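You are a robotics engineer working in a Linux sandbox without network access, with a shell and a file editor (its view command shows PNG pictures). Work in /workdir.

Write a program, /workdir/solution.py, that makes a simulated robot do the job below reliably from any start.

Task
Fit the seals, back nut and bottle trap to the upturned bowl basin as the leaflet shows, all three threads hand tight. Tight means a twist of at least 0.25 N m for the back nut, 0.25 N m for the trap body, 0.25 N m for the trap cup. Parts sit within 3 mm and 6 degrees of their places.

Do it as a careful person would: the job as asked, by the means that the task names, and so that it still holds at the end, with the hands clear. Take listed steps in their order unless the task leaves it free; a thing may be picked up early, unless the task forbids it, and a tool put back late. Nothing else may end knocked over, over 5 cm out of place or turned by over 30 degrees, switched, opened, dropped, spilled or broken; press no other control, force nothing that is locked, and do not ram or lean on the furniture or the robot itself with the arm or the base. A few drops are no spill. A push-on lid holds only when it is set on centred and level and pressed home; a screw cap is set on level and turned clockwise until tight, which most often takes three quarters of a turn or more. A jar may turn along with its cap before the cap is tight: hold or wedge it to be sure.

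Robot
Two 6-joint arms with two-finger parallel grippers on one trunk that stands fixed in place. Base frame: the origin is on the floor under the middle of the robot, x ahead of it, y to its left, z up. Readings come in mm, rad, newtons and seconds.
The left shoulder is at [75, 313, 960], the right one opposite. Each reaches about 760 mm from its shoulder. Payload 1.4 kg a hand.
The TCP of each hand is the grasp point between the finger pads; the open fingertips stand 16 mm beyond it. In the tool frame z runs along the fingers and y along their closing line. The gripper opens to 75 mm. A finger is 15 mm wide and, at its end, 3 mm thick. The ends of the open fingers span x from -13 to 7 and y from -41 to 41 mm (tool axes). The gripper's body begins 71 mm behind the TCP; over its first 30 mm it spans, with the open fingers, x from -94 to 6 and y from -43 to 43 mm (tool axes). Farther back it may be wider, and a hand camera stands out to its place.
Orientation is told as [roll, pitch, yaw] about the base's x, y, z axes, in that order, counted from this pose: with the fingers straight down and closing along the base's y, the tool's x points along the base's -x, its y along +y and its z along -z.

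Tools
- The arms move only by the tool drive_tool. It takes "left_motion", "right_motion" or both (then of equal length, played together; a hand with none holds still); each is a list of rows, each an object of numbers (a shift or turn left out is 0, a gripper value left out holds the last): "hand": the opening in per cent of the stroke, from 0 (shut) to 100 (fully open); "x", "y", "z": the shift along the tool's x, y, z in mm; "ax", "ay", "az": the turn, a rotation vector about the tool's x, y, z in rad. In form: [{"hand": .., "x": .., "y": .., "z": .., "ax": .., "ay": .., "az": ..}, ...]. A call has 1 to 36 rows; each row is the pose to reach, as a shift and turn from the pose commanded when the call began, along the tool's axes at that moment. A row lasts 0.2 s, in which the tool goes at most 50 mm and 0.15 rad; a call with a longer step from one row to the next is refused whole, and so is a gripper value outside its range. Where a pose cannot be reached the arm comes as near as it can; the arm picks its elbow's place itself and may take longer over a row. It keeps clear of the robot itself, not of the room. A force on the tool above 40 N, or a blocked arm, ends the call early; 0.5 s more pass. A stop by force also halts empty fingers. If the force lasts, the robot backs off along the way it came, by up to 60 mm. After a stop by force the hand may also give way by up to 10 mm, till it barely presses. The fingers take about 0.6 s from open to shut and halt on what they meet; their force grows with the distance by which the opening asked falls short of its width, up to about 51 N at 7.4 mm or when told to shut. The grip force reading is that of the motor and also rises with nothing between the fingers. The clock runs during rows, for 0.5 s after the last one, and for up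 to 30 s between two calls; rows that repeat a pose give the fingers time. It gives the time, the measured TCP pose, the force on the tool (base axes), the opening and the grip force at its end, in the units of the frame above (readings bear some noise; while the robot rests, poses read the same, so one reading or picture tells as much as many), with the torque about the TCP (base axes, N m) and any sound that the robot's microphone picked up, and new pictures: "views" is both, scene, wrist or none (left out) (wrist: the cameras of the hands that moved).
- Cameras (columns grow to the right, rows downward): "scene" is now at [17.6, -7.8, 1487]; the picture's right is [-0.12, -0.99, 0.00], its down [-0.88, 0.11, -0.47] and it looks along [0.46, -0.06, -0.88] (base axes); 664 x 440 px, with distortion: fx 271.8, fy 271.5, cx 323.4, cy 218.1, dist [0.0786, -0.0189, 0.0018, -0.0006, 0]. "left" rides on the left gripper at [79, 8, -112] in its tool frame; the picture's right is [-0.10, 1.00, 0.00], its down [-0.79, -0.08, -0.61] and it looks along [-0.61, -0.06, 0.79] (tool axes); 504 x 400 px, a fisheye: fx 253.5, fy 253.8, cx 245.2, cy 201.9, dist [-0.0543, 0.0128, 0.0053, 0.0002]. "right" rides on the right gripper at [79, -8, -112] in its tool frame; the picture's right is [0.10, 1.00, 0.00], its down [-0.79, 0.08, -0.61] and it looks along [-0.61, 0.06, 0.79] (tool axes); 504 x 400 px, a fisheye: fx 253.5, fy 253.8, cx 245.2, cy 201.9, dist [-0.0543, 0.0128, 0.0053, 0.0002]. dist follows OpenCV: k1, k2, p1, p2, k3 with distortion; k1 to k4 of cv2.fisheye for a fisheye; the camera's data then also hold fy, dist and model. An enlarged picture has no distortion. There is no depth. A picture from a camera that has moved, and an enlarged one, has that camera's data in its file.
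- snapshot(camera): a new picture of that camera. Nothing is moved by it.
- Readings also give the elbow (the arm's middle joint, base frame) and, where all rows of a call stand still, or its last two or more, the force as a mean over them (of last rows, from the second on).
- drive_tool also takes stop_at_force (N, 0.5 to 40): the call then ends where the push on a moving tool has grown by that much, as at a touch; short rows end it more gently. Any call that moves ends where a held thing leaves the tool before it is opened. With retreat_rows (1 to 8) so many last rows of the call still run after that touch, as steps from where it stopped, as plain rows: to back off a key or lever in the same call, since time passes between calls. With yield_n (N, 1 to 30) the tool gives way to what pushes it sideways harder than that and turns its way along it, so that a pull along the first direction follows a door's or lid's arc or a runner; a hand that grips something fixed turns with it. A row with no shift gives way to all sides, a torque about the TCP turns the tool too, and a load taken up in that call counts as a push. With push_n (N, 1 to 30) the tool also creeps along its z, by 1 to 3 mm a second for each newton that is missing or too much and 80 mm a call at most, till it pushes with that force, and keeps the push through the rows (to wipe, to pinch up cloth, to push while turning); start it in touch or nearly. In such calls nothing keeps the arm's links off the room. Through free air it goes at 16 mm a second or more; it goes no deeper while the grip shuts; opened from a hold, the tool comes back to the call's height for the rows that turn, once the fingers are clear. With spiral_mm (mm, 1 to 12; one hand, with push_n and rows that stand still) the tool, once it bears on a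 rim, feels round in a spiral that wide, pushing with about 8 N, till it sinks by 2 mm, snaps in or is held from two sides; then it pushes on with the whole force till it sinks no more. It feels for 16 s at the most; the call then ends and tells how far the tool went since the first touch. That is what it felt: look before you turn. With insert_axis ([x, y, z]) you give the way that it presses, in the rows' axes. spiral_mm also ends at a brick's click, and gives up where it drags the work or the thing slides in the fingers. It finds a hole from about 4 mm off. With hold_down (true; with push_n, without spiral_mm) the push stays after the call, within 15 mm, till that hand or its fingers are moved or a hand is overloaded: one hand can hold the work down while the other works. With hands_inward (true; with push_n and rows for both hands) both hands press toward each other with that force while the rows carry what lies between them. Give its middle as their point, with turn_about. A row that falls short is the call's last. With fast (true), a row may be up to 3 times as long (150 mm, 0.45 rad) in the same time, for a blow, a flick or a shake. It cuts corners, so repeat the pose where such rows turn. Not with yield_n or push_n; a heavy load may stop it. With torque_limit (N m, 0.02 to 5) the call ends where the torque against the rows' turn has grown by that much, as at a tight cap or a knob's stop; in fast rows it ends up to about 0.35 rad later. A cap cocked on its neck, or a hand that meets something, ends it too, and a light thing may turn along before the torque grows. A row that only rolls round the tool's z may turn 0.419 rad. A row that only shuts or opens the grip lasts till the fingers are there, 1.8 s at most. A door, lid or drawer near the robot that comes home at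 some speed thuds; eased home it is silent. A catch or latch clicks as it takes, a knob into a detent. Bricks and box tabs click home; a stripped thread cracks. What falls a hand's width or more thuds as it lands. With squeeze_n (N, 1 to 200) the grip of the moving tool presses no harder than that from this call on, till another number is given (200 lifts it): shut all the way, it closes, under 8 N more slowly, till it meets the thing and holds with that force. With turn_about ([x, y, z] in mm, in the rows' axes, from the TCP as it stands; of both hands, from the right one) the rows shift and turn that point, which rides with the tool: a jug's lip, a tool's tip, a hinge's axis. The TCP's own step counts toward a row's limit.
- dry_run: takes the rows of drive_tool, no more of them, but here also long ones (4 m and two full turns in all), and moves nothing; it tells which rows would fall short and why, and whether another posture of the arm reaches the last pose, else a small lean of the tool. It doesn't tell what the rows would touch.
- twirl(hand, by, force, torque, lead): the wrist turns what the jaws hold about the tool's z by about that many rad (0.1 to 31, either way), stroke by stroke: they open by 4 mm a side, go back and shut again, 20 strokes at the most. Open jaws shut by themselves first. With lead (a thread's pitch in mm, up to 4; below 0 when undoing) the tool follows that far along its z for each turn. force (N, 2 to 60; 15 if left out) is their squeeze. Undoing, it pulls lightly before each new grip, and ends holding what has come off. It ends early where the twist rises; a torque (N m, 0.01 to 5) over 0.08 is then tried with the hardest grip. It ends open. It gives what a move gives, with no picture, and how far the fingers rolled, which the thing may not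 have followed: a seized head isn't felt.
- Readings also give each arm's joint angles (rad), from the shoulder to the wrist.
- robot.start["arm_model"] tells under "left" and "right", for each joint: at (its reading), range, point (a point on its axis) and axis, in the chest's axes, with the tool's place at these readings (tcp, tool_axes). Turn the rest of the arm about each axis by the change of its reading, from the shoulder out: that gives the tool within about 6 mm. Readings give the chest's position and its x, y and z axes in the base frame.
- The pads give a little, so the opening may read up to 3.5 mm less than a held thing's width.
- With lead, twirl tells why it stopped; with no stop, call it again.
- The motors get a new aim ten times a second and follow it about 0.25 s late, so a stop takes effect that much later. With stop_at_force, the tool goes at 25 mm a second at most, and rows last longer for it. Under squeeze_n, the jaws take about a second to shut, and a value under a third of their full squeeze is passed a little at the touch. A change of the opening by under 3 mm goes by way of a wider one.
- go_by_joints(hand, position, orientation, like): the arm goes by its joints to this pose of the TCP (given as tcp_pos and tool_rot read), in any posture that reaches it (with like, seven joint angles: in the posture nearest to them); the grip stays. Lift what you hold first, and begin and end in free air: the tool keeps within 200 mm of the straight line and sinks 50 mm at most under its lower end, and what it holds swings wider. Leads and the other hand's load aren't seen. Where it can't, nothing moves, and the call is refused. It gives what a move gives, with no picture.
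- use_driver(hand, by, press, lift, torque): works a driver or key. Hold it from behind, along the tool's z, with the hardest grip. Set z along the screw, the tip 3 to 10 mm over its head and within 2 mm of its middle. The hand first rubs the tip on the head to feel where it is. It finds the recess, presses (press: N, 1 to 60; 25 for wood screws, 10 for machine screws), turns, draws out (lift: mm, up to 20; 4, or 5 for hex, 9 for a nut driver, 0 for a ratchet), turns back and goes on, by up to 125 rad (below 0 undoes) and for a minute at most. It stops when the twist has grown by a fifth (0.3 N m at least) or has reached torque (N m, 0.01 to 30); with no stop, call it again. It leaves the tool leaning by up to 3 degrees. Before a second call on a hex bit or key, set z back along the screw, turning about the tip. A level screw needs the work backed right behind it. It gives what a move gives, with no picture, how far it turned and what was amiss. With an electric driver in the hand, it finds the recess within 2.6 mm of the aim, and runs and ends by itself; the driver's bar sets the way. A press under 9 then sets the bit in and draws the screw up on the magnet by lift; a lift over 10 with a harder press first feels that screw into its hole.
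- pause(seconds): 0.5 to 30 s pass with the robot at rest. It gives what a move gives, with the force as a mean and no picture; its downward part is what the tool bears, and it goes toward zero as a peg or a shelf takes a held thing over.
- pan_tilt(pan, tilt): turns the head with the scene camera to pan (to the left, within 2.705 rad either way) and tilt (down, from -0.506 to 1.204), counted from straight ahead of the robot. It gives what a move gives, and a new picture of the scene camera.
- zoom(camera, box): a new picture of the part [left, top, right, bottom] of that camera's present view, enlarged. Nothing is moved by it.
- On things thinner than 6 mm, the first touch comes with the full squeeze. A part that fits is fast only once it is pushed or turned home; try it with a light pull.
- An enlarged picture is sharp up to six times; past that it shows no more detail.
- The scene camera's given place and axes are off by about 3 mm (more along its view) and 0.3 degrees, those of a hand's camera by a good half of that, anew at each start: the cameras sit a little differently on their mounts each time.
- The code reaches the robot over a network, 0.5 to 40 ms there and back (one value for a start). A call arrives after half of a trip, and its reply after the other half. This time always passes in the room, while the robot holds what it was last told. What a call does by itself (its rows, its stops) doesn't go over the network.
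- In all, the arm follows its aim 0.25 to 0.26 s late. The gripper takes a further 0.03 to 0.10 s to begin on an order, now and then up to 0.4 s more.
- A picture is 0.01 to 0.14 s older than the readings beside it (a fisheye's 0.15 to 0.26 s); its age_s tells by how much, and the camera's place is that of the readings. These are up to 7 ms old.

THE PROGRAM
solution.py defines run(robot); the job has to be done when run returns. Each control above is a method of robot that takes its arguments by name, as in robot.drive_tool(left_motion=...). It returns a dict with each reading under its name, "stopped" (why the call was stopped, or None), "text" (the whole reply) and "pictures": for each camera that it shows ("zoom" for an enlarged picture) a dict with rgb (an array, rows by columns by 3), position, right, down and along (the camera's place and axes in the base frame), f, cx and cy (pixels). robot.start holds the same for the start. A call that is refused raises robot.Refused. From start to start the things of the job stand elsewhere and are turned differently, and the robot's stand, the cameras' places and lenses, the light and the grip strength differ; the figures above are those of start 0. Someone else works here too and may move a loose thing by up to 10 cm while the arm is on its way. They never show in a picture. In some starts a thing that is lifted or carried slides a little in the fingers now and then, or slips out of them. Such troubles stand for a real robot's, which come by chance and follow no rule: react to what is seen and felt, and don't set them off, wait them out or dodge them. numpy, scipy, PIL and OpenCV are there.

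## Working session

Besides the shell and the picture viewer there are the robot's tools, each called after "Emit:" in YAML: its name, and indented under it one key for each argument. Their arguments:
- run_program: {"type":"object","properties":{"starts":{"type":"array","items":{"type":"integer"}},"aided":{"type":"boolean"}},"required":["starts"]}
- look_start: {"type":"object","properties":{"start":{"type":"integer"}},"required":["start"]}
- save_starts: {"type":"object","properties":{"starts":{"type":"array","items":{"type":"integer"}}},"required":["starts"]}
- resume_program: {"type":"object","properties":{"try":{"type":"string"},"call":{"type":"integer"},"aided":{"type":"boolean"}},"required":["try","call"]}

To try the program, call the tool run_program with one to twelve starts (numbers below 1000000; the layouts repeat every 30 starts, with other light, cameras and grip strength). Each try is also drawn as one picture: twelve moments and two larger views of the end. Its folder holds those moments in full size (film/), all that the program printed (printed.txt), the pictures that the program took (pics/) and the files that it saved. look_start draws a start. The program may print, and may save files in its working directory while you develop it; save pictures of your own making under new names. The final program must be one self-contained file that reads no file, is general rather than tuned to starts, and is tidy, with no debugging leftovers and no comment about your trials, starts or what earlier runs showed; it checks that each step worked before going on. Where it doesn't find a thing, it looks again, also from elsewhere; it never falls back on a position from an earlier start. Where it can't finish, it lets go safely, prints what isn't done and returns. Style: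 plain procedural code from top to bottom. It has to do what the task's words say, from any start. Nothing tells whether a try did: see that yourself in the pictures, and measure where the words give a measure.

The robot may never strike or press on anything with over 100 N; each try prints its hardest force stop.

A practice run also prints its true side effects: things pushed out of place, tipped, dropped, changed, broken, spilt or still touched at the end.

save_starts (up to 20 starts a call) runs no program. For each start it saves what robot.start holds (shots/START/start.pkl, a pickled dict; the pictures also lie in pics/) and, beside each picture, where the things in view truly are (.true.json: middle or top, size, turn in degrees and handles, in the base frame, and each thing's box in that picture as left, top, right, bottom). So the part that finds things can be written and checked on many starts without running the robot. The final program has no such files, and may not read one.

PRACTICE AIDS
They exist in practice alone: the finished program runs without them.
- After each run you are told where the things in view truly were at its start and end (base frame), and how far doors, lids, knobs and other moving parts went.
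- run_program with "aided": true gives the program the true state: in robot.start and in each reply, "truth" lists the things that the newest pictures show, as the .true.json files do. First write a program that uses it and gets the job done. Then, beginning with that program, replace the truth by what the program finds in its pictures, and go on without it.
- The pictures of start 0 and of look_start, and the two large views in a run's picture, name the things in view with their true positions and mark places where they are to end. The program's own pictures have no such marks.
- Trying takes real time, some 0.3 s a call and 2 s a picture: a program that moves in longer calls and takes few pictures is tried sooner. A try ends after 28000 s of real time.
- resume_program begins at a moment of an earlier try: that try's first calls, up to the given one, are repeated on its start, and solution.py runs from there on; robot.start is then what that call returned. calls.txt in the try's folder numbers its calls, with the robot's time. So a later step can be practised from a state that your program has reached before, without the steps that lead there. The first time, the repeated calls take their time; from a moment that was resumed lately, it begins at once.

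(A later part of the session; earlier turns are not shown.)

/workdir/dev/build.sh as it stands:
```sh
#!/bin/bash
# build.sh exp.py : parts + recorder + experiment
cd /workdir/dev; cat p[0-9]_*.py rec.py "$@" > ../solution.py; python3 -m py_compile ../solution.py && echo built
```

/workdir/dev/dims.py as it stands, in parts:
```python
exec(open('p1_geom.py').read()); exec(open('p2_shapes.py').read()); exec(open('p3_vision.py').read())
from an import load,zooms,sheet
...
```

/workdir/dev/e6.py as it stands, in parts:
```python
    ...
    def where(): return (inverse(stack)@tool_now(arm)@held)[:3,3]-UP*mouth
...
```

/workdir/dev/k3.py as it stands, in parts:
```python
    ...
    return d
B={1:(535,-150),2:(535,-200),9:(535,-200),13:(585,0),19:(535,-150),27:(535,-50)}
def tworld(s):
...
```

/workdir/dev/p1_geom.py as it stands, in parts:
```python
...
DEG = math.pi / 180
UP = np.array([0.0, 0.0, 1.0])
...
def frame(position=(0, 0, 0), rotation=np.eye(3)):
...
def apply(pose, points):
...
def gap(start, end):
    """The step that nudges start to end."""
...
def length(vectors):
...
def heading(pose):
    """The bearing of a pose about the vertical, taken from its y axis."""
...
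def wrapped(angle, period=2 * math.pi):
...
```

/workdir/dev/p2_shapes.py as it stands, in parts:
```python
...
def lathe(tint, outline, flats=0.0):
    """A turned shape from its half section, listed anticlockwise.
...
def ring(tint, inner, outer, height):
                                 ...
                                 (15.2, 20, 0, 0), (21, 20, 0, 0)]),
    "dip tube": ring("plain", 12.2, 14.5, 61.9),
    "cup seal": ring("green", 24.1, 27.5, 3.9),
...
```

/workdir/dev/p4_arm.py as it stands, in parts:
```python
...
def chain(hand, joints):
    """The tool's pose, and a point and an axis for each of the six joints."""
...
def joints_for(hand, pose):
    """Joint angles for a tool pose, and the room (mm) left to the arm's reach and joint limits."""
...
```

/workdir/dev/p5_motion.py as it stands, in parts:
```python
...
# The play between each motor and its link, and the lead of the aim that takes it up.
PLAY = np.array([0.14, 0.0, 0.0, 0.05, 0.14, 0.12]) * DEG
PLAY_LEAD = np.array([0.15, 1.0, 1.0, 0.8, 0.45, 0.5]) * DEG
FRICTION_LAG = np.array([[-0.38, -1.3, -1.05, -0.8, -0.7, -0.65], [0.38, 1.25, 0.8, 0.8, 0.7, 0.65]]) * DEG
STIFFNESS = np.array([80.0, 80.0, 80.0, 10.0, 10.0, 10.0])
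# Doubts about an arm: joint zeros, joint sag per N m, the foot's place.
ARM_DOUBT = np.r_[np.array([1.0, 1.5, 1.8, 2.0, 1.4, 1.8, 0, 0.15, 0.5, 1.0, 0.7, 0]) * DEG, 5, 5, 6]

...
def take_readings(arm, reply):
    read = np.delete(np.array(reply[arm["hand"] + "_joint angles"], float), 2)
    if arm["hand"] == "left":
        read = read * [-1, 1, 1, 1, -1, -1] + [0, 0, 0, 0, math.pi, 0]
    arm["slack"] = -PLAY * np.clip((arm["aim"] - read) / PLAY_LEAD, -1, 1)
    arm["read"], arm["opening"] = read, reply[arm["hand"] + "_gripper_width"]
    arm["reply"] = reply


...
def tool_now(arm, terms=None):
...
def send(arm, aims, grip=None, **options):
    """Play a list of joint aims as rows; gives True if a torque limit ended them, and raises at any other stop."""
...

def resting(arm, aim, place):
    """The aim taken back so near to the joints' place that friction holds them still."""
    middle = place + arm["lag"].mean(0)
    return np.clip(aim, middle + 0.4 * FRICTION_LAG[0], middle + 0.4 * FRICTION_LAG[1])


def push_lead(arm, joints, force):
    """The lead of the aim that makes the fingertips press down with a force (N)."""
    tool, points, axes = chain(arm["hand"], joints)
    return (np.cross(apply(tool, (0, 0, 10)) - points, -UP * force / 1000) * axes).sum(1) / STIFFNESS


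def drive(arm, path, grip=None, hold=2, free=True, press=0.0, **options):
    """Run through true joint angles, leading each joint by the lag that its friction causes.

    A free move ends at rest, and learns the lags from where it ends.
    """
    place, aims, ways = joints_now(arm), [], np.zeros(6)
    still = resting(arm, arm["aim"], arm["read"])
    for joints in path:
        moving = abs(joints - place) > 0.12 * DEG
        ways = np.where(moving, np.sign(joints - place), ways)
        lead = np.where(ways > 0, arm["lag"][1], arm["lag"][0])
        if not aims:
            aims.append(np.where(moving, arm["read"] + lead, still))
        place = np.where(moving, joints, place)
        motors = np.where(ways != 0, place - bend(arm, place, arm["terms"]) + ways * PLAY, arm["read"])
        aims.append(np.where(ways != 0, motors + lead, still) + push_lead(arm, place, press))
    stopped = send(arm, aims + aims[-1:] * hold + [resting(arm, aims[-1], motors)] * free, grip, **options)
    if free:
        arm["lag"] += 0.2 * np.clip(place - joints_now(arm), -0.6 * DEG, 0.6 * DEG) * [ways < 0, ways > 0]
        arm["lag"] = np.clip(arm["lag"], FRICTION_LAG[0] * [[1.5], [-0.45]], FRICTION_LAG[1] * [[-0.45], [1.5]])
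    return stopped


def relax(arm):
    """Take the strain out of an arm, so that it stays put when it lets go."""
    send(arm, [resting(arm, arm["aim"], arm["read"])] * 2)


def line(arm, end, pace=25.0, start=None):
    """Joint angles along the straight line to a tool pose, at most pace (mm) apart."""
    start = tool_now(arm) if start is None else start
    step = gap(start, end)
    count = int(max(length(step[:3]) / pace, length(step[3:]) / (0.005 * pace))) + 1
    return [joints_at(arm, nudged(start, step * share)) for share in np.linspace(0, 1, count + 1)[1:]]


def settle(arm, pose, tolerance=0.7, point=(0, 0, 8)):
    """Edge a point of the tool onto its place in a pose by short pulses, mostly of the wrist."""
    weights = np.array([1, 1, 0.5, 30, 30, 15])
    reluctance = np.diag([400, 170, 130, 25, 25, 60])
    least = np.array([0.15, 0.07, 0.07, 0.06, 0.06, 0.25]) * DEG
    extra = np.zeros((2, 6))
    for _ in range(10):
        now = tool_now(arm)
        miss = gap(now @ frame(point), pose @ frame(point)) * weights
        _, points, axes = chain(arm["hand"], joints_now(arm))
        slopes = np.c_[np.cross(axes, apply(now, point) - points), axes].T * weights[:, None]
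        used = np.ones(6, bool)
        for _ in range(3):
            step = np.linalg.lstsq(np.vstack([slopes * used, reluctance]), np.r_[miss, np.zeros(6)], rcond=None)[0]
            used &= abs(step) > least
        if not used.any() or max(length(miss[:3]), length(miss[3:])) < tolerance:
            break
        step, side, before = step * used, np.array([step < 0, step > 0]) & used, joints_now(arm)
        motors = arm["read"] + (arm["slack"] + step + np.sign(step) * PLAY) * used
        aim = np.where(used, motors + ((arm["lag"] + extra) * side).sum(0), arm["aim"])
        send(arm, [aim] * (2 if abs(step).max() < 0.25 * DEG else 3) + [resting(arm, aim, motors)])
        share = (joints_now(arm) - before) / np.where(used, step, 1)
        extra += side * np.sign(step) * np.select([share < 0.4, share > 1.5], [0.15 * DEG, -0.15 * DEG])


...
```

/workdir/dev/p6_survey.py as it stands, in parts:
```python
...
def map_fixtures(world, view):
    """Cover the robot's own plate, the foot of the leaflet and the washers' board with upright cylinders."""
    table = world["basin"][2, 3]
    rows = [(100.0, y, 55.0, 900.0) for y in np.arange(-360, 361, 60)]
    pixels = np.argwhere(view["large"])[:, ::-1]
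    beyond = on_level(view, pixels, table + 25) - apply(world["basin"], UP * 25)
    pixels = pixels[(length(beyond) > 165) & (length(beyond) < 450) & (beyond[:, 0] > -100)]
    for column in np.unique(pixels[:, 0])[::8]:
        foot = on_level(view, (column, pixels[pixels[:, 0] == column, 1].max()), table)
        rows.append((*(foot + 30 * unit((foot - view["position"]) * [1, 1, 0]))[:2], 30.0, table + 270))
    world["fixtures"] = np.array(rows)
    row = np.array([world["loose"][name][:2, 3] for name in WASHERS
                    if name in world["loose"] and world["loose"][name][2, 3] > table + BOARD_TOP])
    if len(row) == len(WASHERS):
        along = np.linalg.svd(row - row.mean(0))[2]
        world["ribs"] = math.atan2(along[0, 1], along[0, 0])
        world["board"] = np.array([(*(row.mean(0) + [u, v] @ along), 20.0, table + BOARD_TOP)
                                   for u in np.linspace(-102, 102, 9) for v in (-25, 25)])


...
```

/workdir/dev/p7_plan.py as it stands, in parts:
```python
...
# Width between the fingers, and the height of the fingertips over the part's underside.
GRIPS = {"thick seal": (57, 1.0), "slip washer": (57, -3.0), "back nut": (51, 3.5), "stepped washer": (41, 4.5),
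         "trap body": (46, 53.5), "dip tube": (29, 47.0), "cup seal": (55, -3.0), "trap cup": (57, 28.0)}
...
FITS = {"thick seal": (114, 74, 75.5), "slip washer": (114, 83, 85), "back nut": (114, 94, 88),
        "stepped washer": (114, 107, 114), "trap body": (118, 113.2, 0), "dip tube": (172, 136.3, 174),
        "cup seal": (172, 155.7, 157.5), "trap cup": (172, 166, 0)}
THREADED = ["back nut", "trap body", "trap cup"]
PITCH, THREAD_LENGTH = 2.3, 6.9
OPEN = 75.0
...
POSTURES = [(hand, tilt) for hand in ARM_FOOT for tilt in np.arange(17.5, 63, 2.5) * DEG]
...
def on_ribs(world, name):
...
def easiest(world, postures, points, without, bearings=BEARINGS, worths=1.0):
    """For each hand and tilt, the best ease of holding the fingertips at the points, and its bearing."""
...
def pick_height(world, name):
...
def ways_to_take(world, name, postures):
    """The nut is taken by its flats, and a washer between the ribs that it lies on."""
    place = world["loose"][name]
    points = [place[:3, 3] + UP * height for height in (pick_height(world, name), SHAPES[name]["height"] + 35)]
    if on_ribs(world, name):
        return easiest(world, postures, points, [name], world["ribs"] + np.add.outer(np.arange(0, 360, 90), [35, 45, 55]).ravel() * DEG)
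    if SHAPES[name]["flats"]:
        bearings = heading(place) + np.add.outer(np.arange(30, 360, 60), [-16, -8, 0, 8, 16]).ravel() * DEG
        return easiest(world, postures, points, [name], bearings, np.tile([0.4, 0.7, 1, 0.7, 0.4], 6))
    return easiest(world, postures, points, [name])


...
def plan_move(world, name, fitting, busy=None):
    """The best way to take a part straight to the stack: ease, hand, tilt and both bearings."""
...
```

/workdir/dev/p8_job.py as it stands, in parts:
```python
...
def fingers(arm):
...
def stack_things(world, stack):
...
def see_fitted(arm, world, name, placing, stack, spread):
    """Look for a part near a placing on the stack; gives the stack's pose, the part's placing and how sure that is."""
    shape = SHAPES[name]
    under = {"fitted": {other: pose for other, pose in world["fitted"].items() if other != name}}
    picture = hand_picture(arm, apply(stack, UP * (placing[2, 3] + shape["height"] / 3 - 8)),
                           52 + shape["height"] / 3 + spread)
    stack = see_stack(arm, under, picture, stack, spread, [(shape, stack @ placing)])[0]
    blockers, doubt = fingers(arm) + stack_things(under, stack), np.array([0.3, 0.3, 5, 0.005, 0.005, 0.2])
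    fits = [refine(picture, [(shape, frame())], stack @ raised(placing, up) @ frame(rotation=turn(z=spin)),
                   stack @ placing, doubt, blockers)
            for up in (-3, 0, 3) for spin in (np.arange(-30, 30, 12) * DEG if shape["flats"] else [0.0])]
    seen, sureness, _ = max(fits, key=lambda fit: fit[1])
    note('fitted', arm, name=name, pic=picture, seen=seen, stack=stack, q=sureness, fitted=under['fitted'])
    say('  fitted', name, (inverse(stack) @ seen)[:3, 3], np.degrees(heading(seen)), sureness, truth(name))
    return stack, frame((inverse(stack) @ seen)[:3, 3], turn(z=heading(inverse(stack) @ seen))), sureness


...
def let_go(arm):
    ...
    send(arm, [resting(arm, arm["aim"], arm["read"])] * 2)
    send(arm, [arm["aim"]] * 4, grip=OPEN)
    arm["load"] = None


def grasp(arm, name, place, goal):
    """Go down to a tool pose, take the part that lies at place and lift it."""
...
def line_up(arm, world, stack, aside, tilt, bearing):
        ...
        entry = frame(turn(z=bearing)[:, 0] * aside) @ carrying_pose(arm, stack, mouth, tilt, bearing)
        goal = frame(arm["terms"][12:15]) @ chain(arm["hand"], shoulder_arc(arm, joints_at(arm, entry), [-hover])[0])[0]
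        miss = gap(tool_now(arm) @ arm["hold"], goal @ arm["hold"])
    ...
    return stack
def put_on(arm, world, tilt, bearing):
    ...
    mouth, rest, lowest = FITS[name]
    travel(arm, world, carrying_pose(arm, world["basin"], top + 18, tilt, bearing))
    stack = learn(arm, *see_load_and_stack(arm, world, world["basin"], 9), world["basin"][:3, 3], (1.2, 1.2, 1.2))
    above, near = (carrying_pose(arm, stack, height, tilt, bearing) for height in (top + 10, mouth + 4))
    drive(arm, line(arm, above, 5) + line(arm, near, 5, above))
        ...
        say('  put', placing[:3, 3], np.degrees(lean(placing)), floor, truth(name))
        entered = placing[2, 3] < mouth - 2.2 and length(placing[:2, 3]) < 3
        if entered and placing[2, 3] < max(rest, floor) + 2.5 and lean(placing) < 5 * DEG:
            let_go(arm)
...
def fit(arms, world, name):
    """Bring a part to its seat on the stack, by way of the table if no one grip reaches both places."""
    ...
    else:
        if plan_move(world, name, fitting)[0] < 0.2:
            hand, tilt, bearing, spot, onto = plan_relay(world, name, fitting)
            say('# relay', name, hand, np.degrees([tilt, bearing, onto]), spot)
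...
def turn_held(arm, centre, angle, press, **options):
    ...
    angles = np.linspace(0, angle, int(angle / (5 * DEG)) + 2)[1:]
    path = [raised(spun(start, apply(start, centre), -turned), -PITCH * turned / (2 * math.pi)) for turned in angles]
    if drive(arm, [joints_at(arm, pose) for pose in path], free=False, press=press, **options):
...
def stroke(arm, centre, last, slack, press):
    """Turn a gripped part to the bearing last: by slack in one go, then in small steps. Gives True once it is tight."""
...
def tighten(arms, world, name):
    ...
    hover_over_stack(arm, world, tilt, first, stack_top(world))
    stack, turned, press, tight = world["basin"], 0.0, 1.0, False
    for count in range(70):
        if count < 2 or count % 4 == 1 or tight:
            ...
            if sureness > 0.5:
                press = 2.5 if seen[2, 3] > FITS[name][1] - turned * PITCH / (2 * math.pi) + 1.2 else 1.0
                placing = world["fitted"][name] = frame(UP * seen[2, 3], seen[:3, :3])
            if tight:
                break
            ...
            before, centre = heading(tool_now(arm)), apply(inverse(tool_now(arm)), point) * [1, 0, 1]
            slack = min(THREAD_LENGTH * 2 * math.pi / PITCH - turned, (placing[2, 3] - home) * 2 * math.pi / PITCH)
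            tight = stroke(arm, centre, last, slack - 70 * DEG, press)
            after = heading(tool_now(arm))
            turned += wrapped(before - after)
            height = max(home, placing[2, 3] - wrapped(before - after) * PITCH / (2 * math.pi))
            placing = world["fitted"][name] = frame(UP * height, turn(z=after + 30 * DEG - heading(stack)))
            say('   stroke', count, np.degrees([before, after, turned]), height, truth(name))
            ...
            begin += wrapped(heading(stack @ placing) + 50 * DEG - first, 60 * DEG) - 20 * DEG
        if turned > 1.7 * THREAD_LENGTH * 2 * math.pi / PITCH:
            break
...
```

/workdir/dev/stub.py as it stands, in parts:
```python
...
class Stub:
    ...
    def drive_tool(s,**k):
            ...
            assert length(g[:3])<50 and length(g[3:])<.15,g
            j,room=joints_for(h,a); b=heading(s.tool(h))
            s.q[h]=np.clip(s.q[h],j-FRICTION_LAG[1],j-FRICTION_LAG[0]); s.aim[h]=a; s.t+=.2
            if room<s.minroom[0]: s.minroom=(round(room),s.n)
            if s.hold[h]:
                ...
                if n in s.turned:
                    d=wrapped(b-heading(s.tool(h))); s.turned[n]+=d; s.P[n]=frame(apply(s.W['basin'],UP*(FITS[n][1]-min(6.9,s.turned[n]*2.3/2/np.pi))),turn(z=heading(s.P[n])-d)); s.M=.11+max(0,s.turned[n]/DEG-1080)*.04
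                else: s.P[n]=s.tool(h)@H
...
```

View /workdir/pics/a.png

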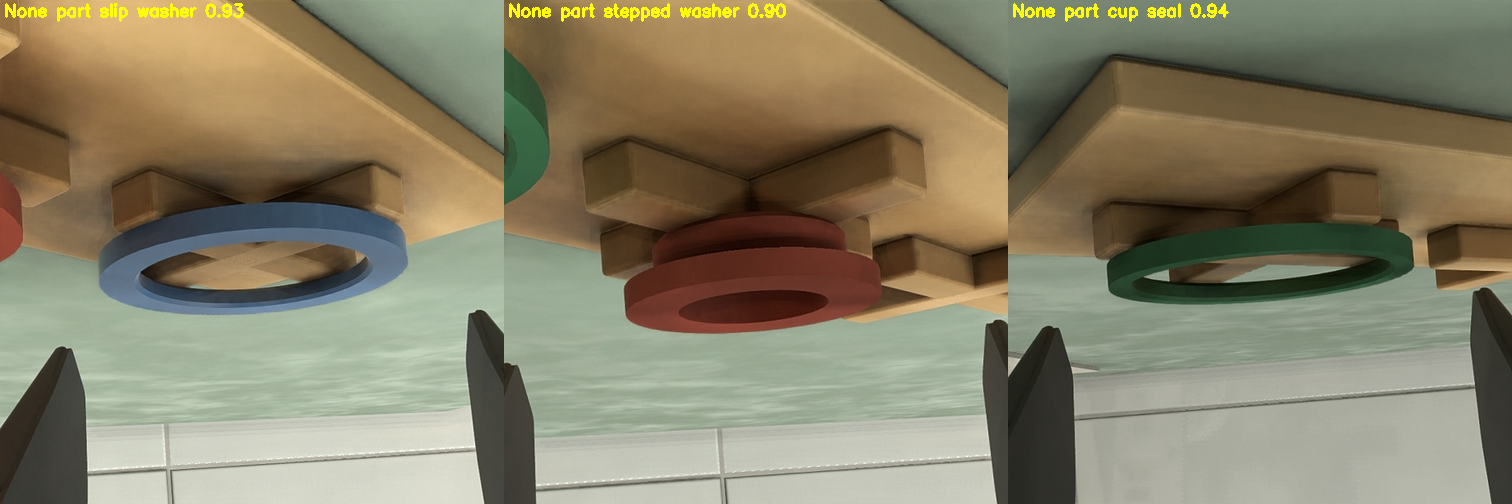

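```bash
cd /workdir/dev && rm -f ../pics/a.png && python3 vn.py 18 133 298r 298 300 308r 308 310
```

```text
(no output)
```

View /workdir/pics/a.png

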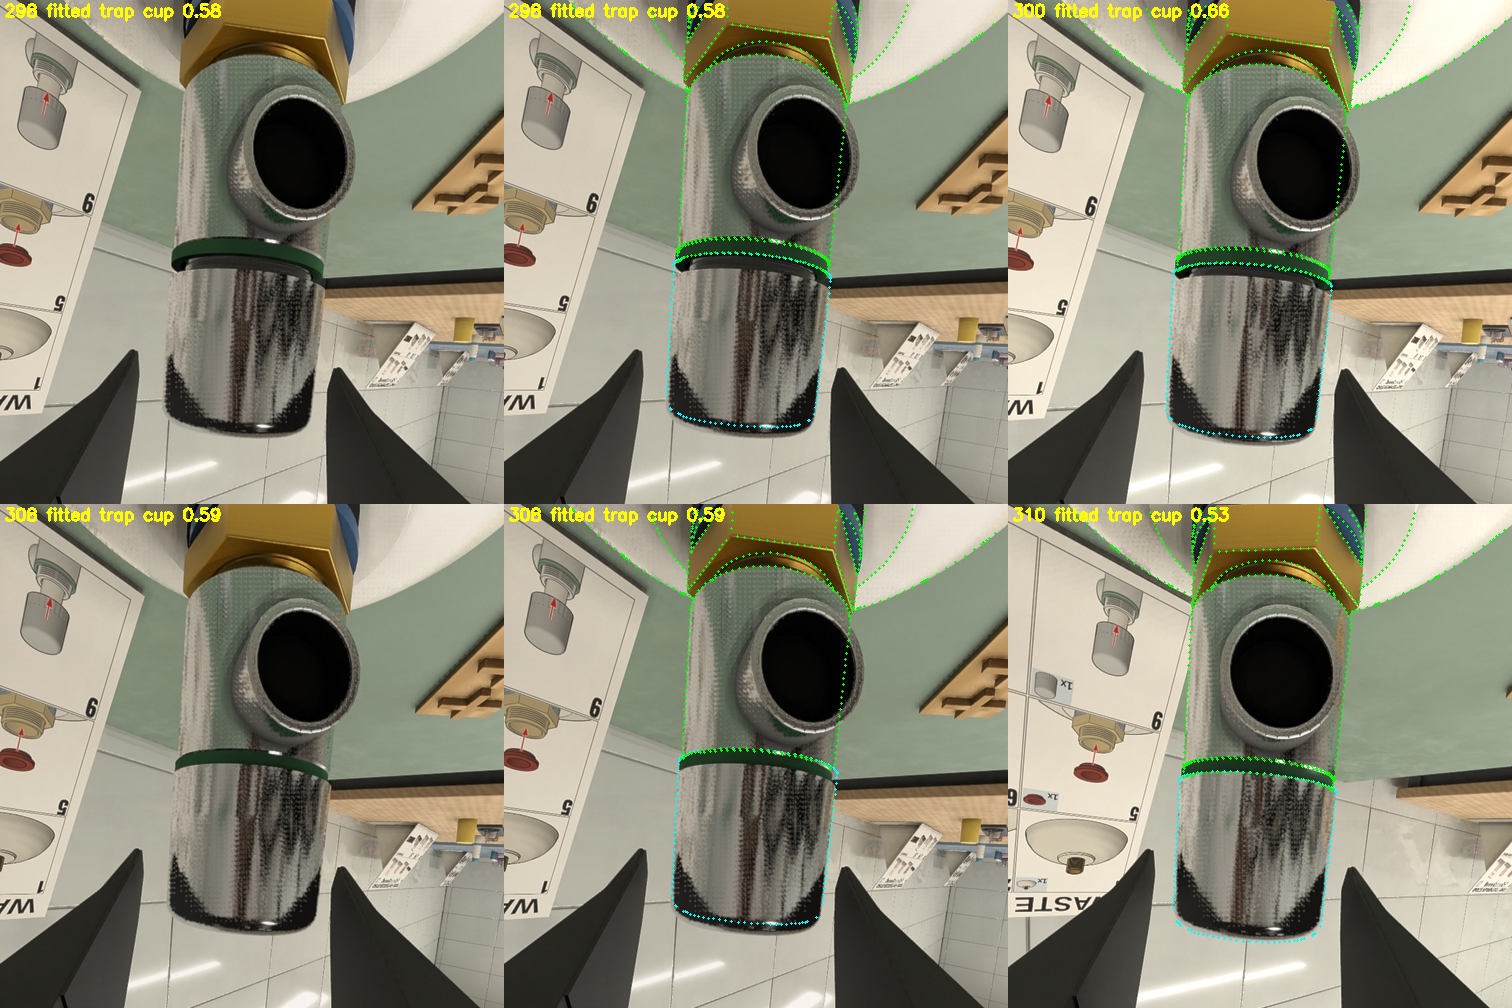

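```bash
cd /workdir/dev && mkdir -p bak18 && cp p[0-9]_*.py bak18/ && python3 - <<'E'
import re
def sub(f,a,b,n=1):
    s=open(f).read(); assert s.count(a)>=1,(f,a); assert n==0 or s.count(a)==n,(f,a,s.count(a)); open(f,'w').write(s.replace(a,b))
sub('p2_shapes.py','''    "dip tube": ring("plain", 12.2, 14.5, 61.9),''','''    "dip tube": lathe("plain", [(12, 0, 0, 0), (14.5, 0, 1, 1), (14.5, 61, -1, 0), (13.5, 62, -1, 0), (12, 62, 1, 0)]),''')
f='p5_motion.py'
sub(f,'PLAY = np.array([0.14, 0.0,','PLAY = np.array([0.11, 0.0,')
sub(f,'''STIFFNESS = np.array([80.0, 80.0, 80.0, 10.0, 10.0, 10.0])
''','''STIFFNESS = np.array([80.0, 80.0, 80.0, 10.0, 10.0, 10.0])
WEIGHTS = {None: 0.0, "back nut": 0.7, "trap body": 2.0, "trap cup": 1.6}
''')
sub(f,'''    arm["slack"] = -PLAY * np.clip((arm["aim"] - read) / PLAY_LEAD, -1, 1)
''','''    trailing = np.clip(arm["slack"][0] - read[0] + arm["read"][0], -PLAY[0], PLAY[0])
    arm["slack"] = np.r_[trailing, (-PLAY * np.clip((arm["aim"] - read) / PLAY_LEAD, -1, 1))[1:]]
''')
s=open(f).read()
a=s.index('def resting'); b=s.index('def push_lead'); c=s.index('def drive')
s=s[:a]+'''def push_lead(arm, joints, force=0.0):
    """The lead of the aim that bears the hand's load and makes the fingertips press down with a force (N)."""
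    tool, points, axes = chain(arm["hand"], joints)
    lift = UP * (WEIGHTS.get(arm["load"], 0.25) - force) / 1000
    return (np.cross(apply(tool, (0, 0, 10)) - points, lift) * axes).sum(1) / STIFFNESS


def resting(arm, aim, place):
    """The aim taken back so near to the joints' place that friction holds them still."""
    middle = place + arm["lag"].mean(0) + push_lead(arm, place)
    return np.clip(aim, middle + 0.4 * FRICTION_LAG[0], middle + 0.4 * FRICTION_LAG[1])


'''+s[c:]
a=s.index('def relax'); b=s.index('def line(')
s=s[:a]+s[b:]
open(f,'w').write(s)
sub(f,'''    still = resting(arm, arm["aim"], arm["read"])
''','''    still = resting(arm, arm["aim"], arm["read"]) - push_lead(arm, place)
''')
sub(f,'''aims.append(np.where(moving, arm["read"] + lead, still))''','''aims.append(np.where(moving, arm["read"] + lead, still) + push_lead(arm, place))''')
sub(f,'''    if free:
        arm["lag"] +=''','''    if len(path) > 8 and ways[0]:
        arm["slack"][0] = -ways[0] * PLAY[0]
    if free:
        arm["lag"] +=''')
sub(f,'''motors + ((arm["lag"] + extra) * side).sum(0), arm["aim"])''','''motors + ((arm["lag"] + extra) * side).sum(0) + push_lead(arm, before), arm["aim"])''')
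sub(f,'''    for _ in range(10):
        now = tool_now(arm)''','''    for _ in range(8):
        now = tool_now(arm)''')
f='p6_survey.py'
sub(f,'''rows = [(100.0, y, 55.0, 900.0) for y in np.arange(-360, 361, 60)]''','''rows = [(31.0, y, 120.0, 900.0) for y in np.arange(-360, 361, 45)]''')
f='p7_plan.py'
sub(f,'''"stepped washer": (41, 4.5),''','''"stepped washer": (41, 5.7),''')
sub(f,'''"trap cup": (172, 166, 0)}''','''"trap cup": (172, 166.7, 0)}''')
sub(f,'''    if on_ribs(world, name):
        return easiest(world, postures, points, [name], world["ribs"] + np.add.outer(np.arange(0, 360, 90), [35, 45, 55]).ravel() * DEG)
''','''    if pick_height(world, name) < 0:
        bearings = world["ribs"] + np.add.outer(np.arange(45, 360, 90), [-25, -18, -10, 0, 10, 18, 25]).ravel() * DEG
        return easiest(world, postures, points, [name], bearings, np.tile([0.5, 0.7, 1, 1, 1, 0.7, 0.5], 4))
''')
f='p8_job.py'
sub(f,'''    blockers, doubt = fingers(arm) + stack_things(under, stack), np.array([0.3, 0.3, 5, 0.005, 0.005, 0.2])
''','''    blockers = fingers(arm) + stack_things(under, stack)
    doubt = np.array([0.3, 0.3, 5, 0.005, 0.005, 0.2] if name in THREADED else [1.2, 1.2, 5, 0.025, 0.025, 0.2])
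''')
sub(f,'''    seen, sureness, _ = max(fits, key=lambda fit: fit[1])
''','''    seen, sureness, _ = max(fits, key=lambda fit: fit[1] - 0.02 * abs(gap(stack @ placing, fit[0])[2]))
''')
sub(f,'''    send(arm, [resting(arm, arm["aim"], arm["read"])] * 2)
    send(arm, [arm["aim"]] * 4, grip=OPEN)
    arm["load"] = None
''','''    arm["load"] = None
    send(arm, [resting(arm, arm["aim"], arm["read"])] * 2)
    send(arm, [arm["aim"]] * 4, grip=OPEN)
''')
sub(f,'''        goal = frame(arm["terms"][12:15]) @ chain(''','''        if joints_for(arm["hand"], frame(-arm["terms"][12:15]) @ entry)[1] < -1:
            raise RuntimeError("it has swung too far in the fingers")
        goal = frame(arm["terms"][12:15]) @ chain(''')
sub(f,'world["basin"], top + 18, tilt','world["basin"], top + 22, tilt')
sub(f,'(top + 10, mouth + 4))','(top + 11, mouth + 5))')
sub(f,'''        entered = placing[2, 3] < mouth - 2.2 and length(placing[:2, 3]) < 3
''','''        entered = length(placing[:2, 3]) < min(3.0, 2 * (mouth - 1.2 - placing[2, 3]))
''')
sub(f,'''        if plan_move(world, name, fitting)[0] < 0.2:
''','''        limits = [max(ways.values())[0] - 0.08 for ways in (fitting, ways_to_take(world, name, POSTURES))]
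        if plan_move(world, name, fitting)[0] < min(0.2, *limits):
''')
sub(f,'''    stack, turned, press, tight = world["basin"], 0.0, 1.0, False
''','''    stack, lowest, turned, press, tight = world["basin"], placing[2, 3], 0.0, 1.0, False
''')
sub(f,'''                press = 2.5 if seen[2, 3] > FITS[name][1] - turned * PITCH / (2 * math.pi) + 1.2 else 1.0
                placing = world["fitted"][name] = frame(UP * seen[2, 3], seen[:3, :3])
''','''                press = 2.5 if seen[2, 3] > lowest + 1.2 else 1.0
                placing = world["fitted"][name] = frame(UP * max(seen[2, 3], lowest - 0.4), seen[:3, :3])
''')
sub(f,'''            slack = min(THREAD_LENGTH * 2 * math.pi / PITCH - turned, (placing[2, 3] - home) * 2 * math.pi / PITCH)
            tight = stroke(arm, centre, last, slack - 70 * DEG, press)
            after = heading(tool_now(arm))
            turned += wrapped(before - after)
            height = max(home, placing[2, 3] - wrapped(before - after) * PITCH / (2 * math.pi))
''','''            tight = stroke(arm, centre, last, (min(lowest, placing[2, 3]) - home) / LEAD - 70 * DEG, press)
            after = heading(tool_now(arm))
            turned += wrapped(before - after)
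            lowest, height = (max(home, z - wrapped(before - after) * LEAD) for z in (lowest, placing[2, 3]))
''')
sub(f,'''1.7 * THREAD_LENGTH * 2 * math.pi / PITCH:''','''1.7 * THREAD_LENGTH / LEAD:''')
sub(f,'''-PITCH * turned / (2 * math.pi)) for''','''-LEAD * turned) for''')
sub('p7_plan.py','PITCH, THREAD_LENGTH = 2.3, 6.9','LEAD, THREAD_LENGTH = 2.3 / (2 * math.pi), 6.9')
sub('k3.py','13:(585,0)','13:(635,0)')
sub('k3.py',"(100.0, y, 55.0, 900.0) for y in np.arange(-360, 361, 60)","(31.0, y, 120.0, 900.0) for y in np.arange(-360, 361, 45)")
E
nproc; time (for g in "29 13" "0 2" "9 19"; do python3 stub.py q $g & done; wait)
```

```text
2
Trying to fit the trap body: it won't go onto the stack.
Trying to fit the trap body: it won't go onto the stack.
Trying to fit the trap body: it won't go onto the stack.
Trying to fit the trap body: it won't go onto the stack.
Trying to fit the trap body: it won't go onto the stack.
Not done: fit the trap body, tighten the trap body, fit the dip tube, fit the cup seal, fit the trap cup, tighten the trap cup.
29 1950 1135 196 room (0, 704) travel 25 [1096, 0, 0]
Trying to fit the trap body: it won't go onto the stack.
Trying to fit the trap body: it won't go onto the stack.
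Trying to fit the trap body: it won't go onto the stack.
Trying to fit the trap body: it won't go onto the stack.
Trying to fit the trap body: it won't go onto the stack.
Not done: fit the trap body, tighten the trap body, fit the dip tube, fit the cup seal, fit the trap cup, tighten the trap cup.
0 1482 819 170 room (0, 219) travel 26 [1093, 0, 0]
Trying to fit the trap body: it won't go onto the stack.
Trying to fit the trap body: it won't go onto the stack.
Trying to fit the trap body: it won't go onto the stack.
Trying to fit the trap cup: it won't go onto the stack.
Trying to fit the trap cup: it won't go onto the stack.
All parts are seen in their seats, and all three threads were felt to be tight.
9 2172 1170 233 room (0, 758) travel 26 [1094, 1094, 1093]
Trying to fit the trap body: it won't go onto the stack.
Trying to fit the trap body: it won't go onto the stack.
Trying to fit the trap body: it won't go onto the stack.
Trying to fit the trap body: it won't go onto the stack.
Trying to fit the trap body: it won't go onto the stack.
Not done: fit the trap body, tighten the trap body, fit the dip tube, fit the cup seal, fit the trap cup, tighten the trap cup.
13 3499 2263 298 room (0, 46) travel 26 [1094, 0, 0]
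Trying to fit the trap body: it won't go onto the stack.
Trying to fit the trap body: it won't go onto the stack.
Trying to fit the trap body: it won't go onto the stack.
Trying to fit the trap body: it won't go onto the stack.
Trying to fit the trap body: it won't go onto the stack.
Not done: fit the trap body, tighten the trap body, fit the dip tube, fit the cup seal, fit the trap cup, tighten the trap cup.
19 1409 777 163 room (0, 13) travel 25 [1094, 0, 0]
Trying to fit the trap body: it won't go onto the stack.
Trying to fit the trap body: it won't go onto the stack.
Trying to fit the trap body: it won't go onto the stack.
Trying to fit the trap cup: it won't go onto the stack.
Trying to fit the trap cup: it won't go onto the stack.
All parts are seen in their seats, and all three threads were felt to be tight.
2 2495 1406 258 room (0, 69) travel 25 [1094, 1094, 1093]
real	4m7.174s
user	7m48.531s
sys	0m0.477s
```

```bash
cd /workdir/dev && python3 - <<'E'
s=open('stub.py').read()
s=s.replace("j,room=joints_for(h,a); b=","j,room=joints_for(h,a)\n            if s.hold[h] and s.hold[h][0] not in s.turned: j=j-push_lead({'hand':h,'load':s.hold[h][0]},s.q[h])\n            b=")
s=s.replace("min(6.9,s.turned[n]*2.3/2/np.pi)","min(6.9,s.turned[n]*LEAD)")
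open('stub.py','w').write(s)
E
time (for g in "29 13 9" "0 2 19"; do python3 stub.py q $g & done; wait); python3 k3.py 29 13
```

```text
All parts are seen in their seats, and all three threads were felt to be tight.
0 857 348 89 room (0, 240) travel 26 [1093, 1094, 1094]
All parts are seen in their seats, and all three threads were felt to be tight.
29 885 360 92 room (0, 265) travel 26 [1094, 1094, 1094]
All parts are seen in their seats, and all three threads were felt to be tight.
13 1109 547 97 room (0, 44) travel 28 [1094, 1094, 1094]
All parts are seen in their seats, and all three threads were felt to be tight.
2 838 331 90 room (0, 250) travel 27 [1094, 1094, 1093]
All parts are seen in their seats, and all three threads were felt to be tight.
9 839 331 90 room (0, 256) travel 27 [1094, 1094, 1093]
All parts are seen in their seats, and all three threads were felt to be tight.
19 838 341 91 room (0, 13) travel 25 [1094, 1094, 1094]
29 520,  25 |l30 0.6 |FAILr55 0.1 |r30 0.8 [l52,120] |r30 0.9 |r50 0.9 [r50,90] |r40 1.0 |r38 0.9 |r42 1.0 [r55,90] 24
13 635,   0 |l48 0.6 |l48 0.6 |Rl55:-0.0>l48 0.7 [l63,60] |l50 0.9 |r52 0.9 [r60,40] |r58 1.0 |l52 0.7 |r58 0.8 [r60,40] 26
real	2m21.578s
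user	4m29.105s
sys	0m0.381s
```

```bash
cd /workdir/dev && ./build.sh
```

```text
built
```

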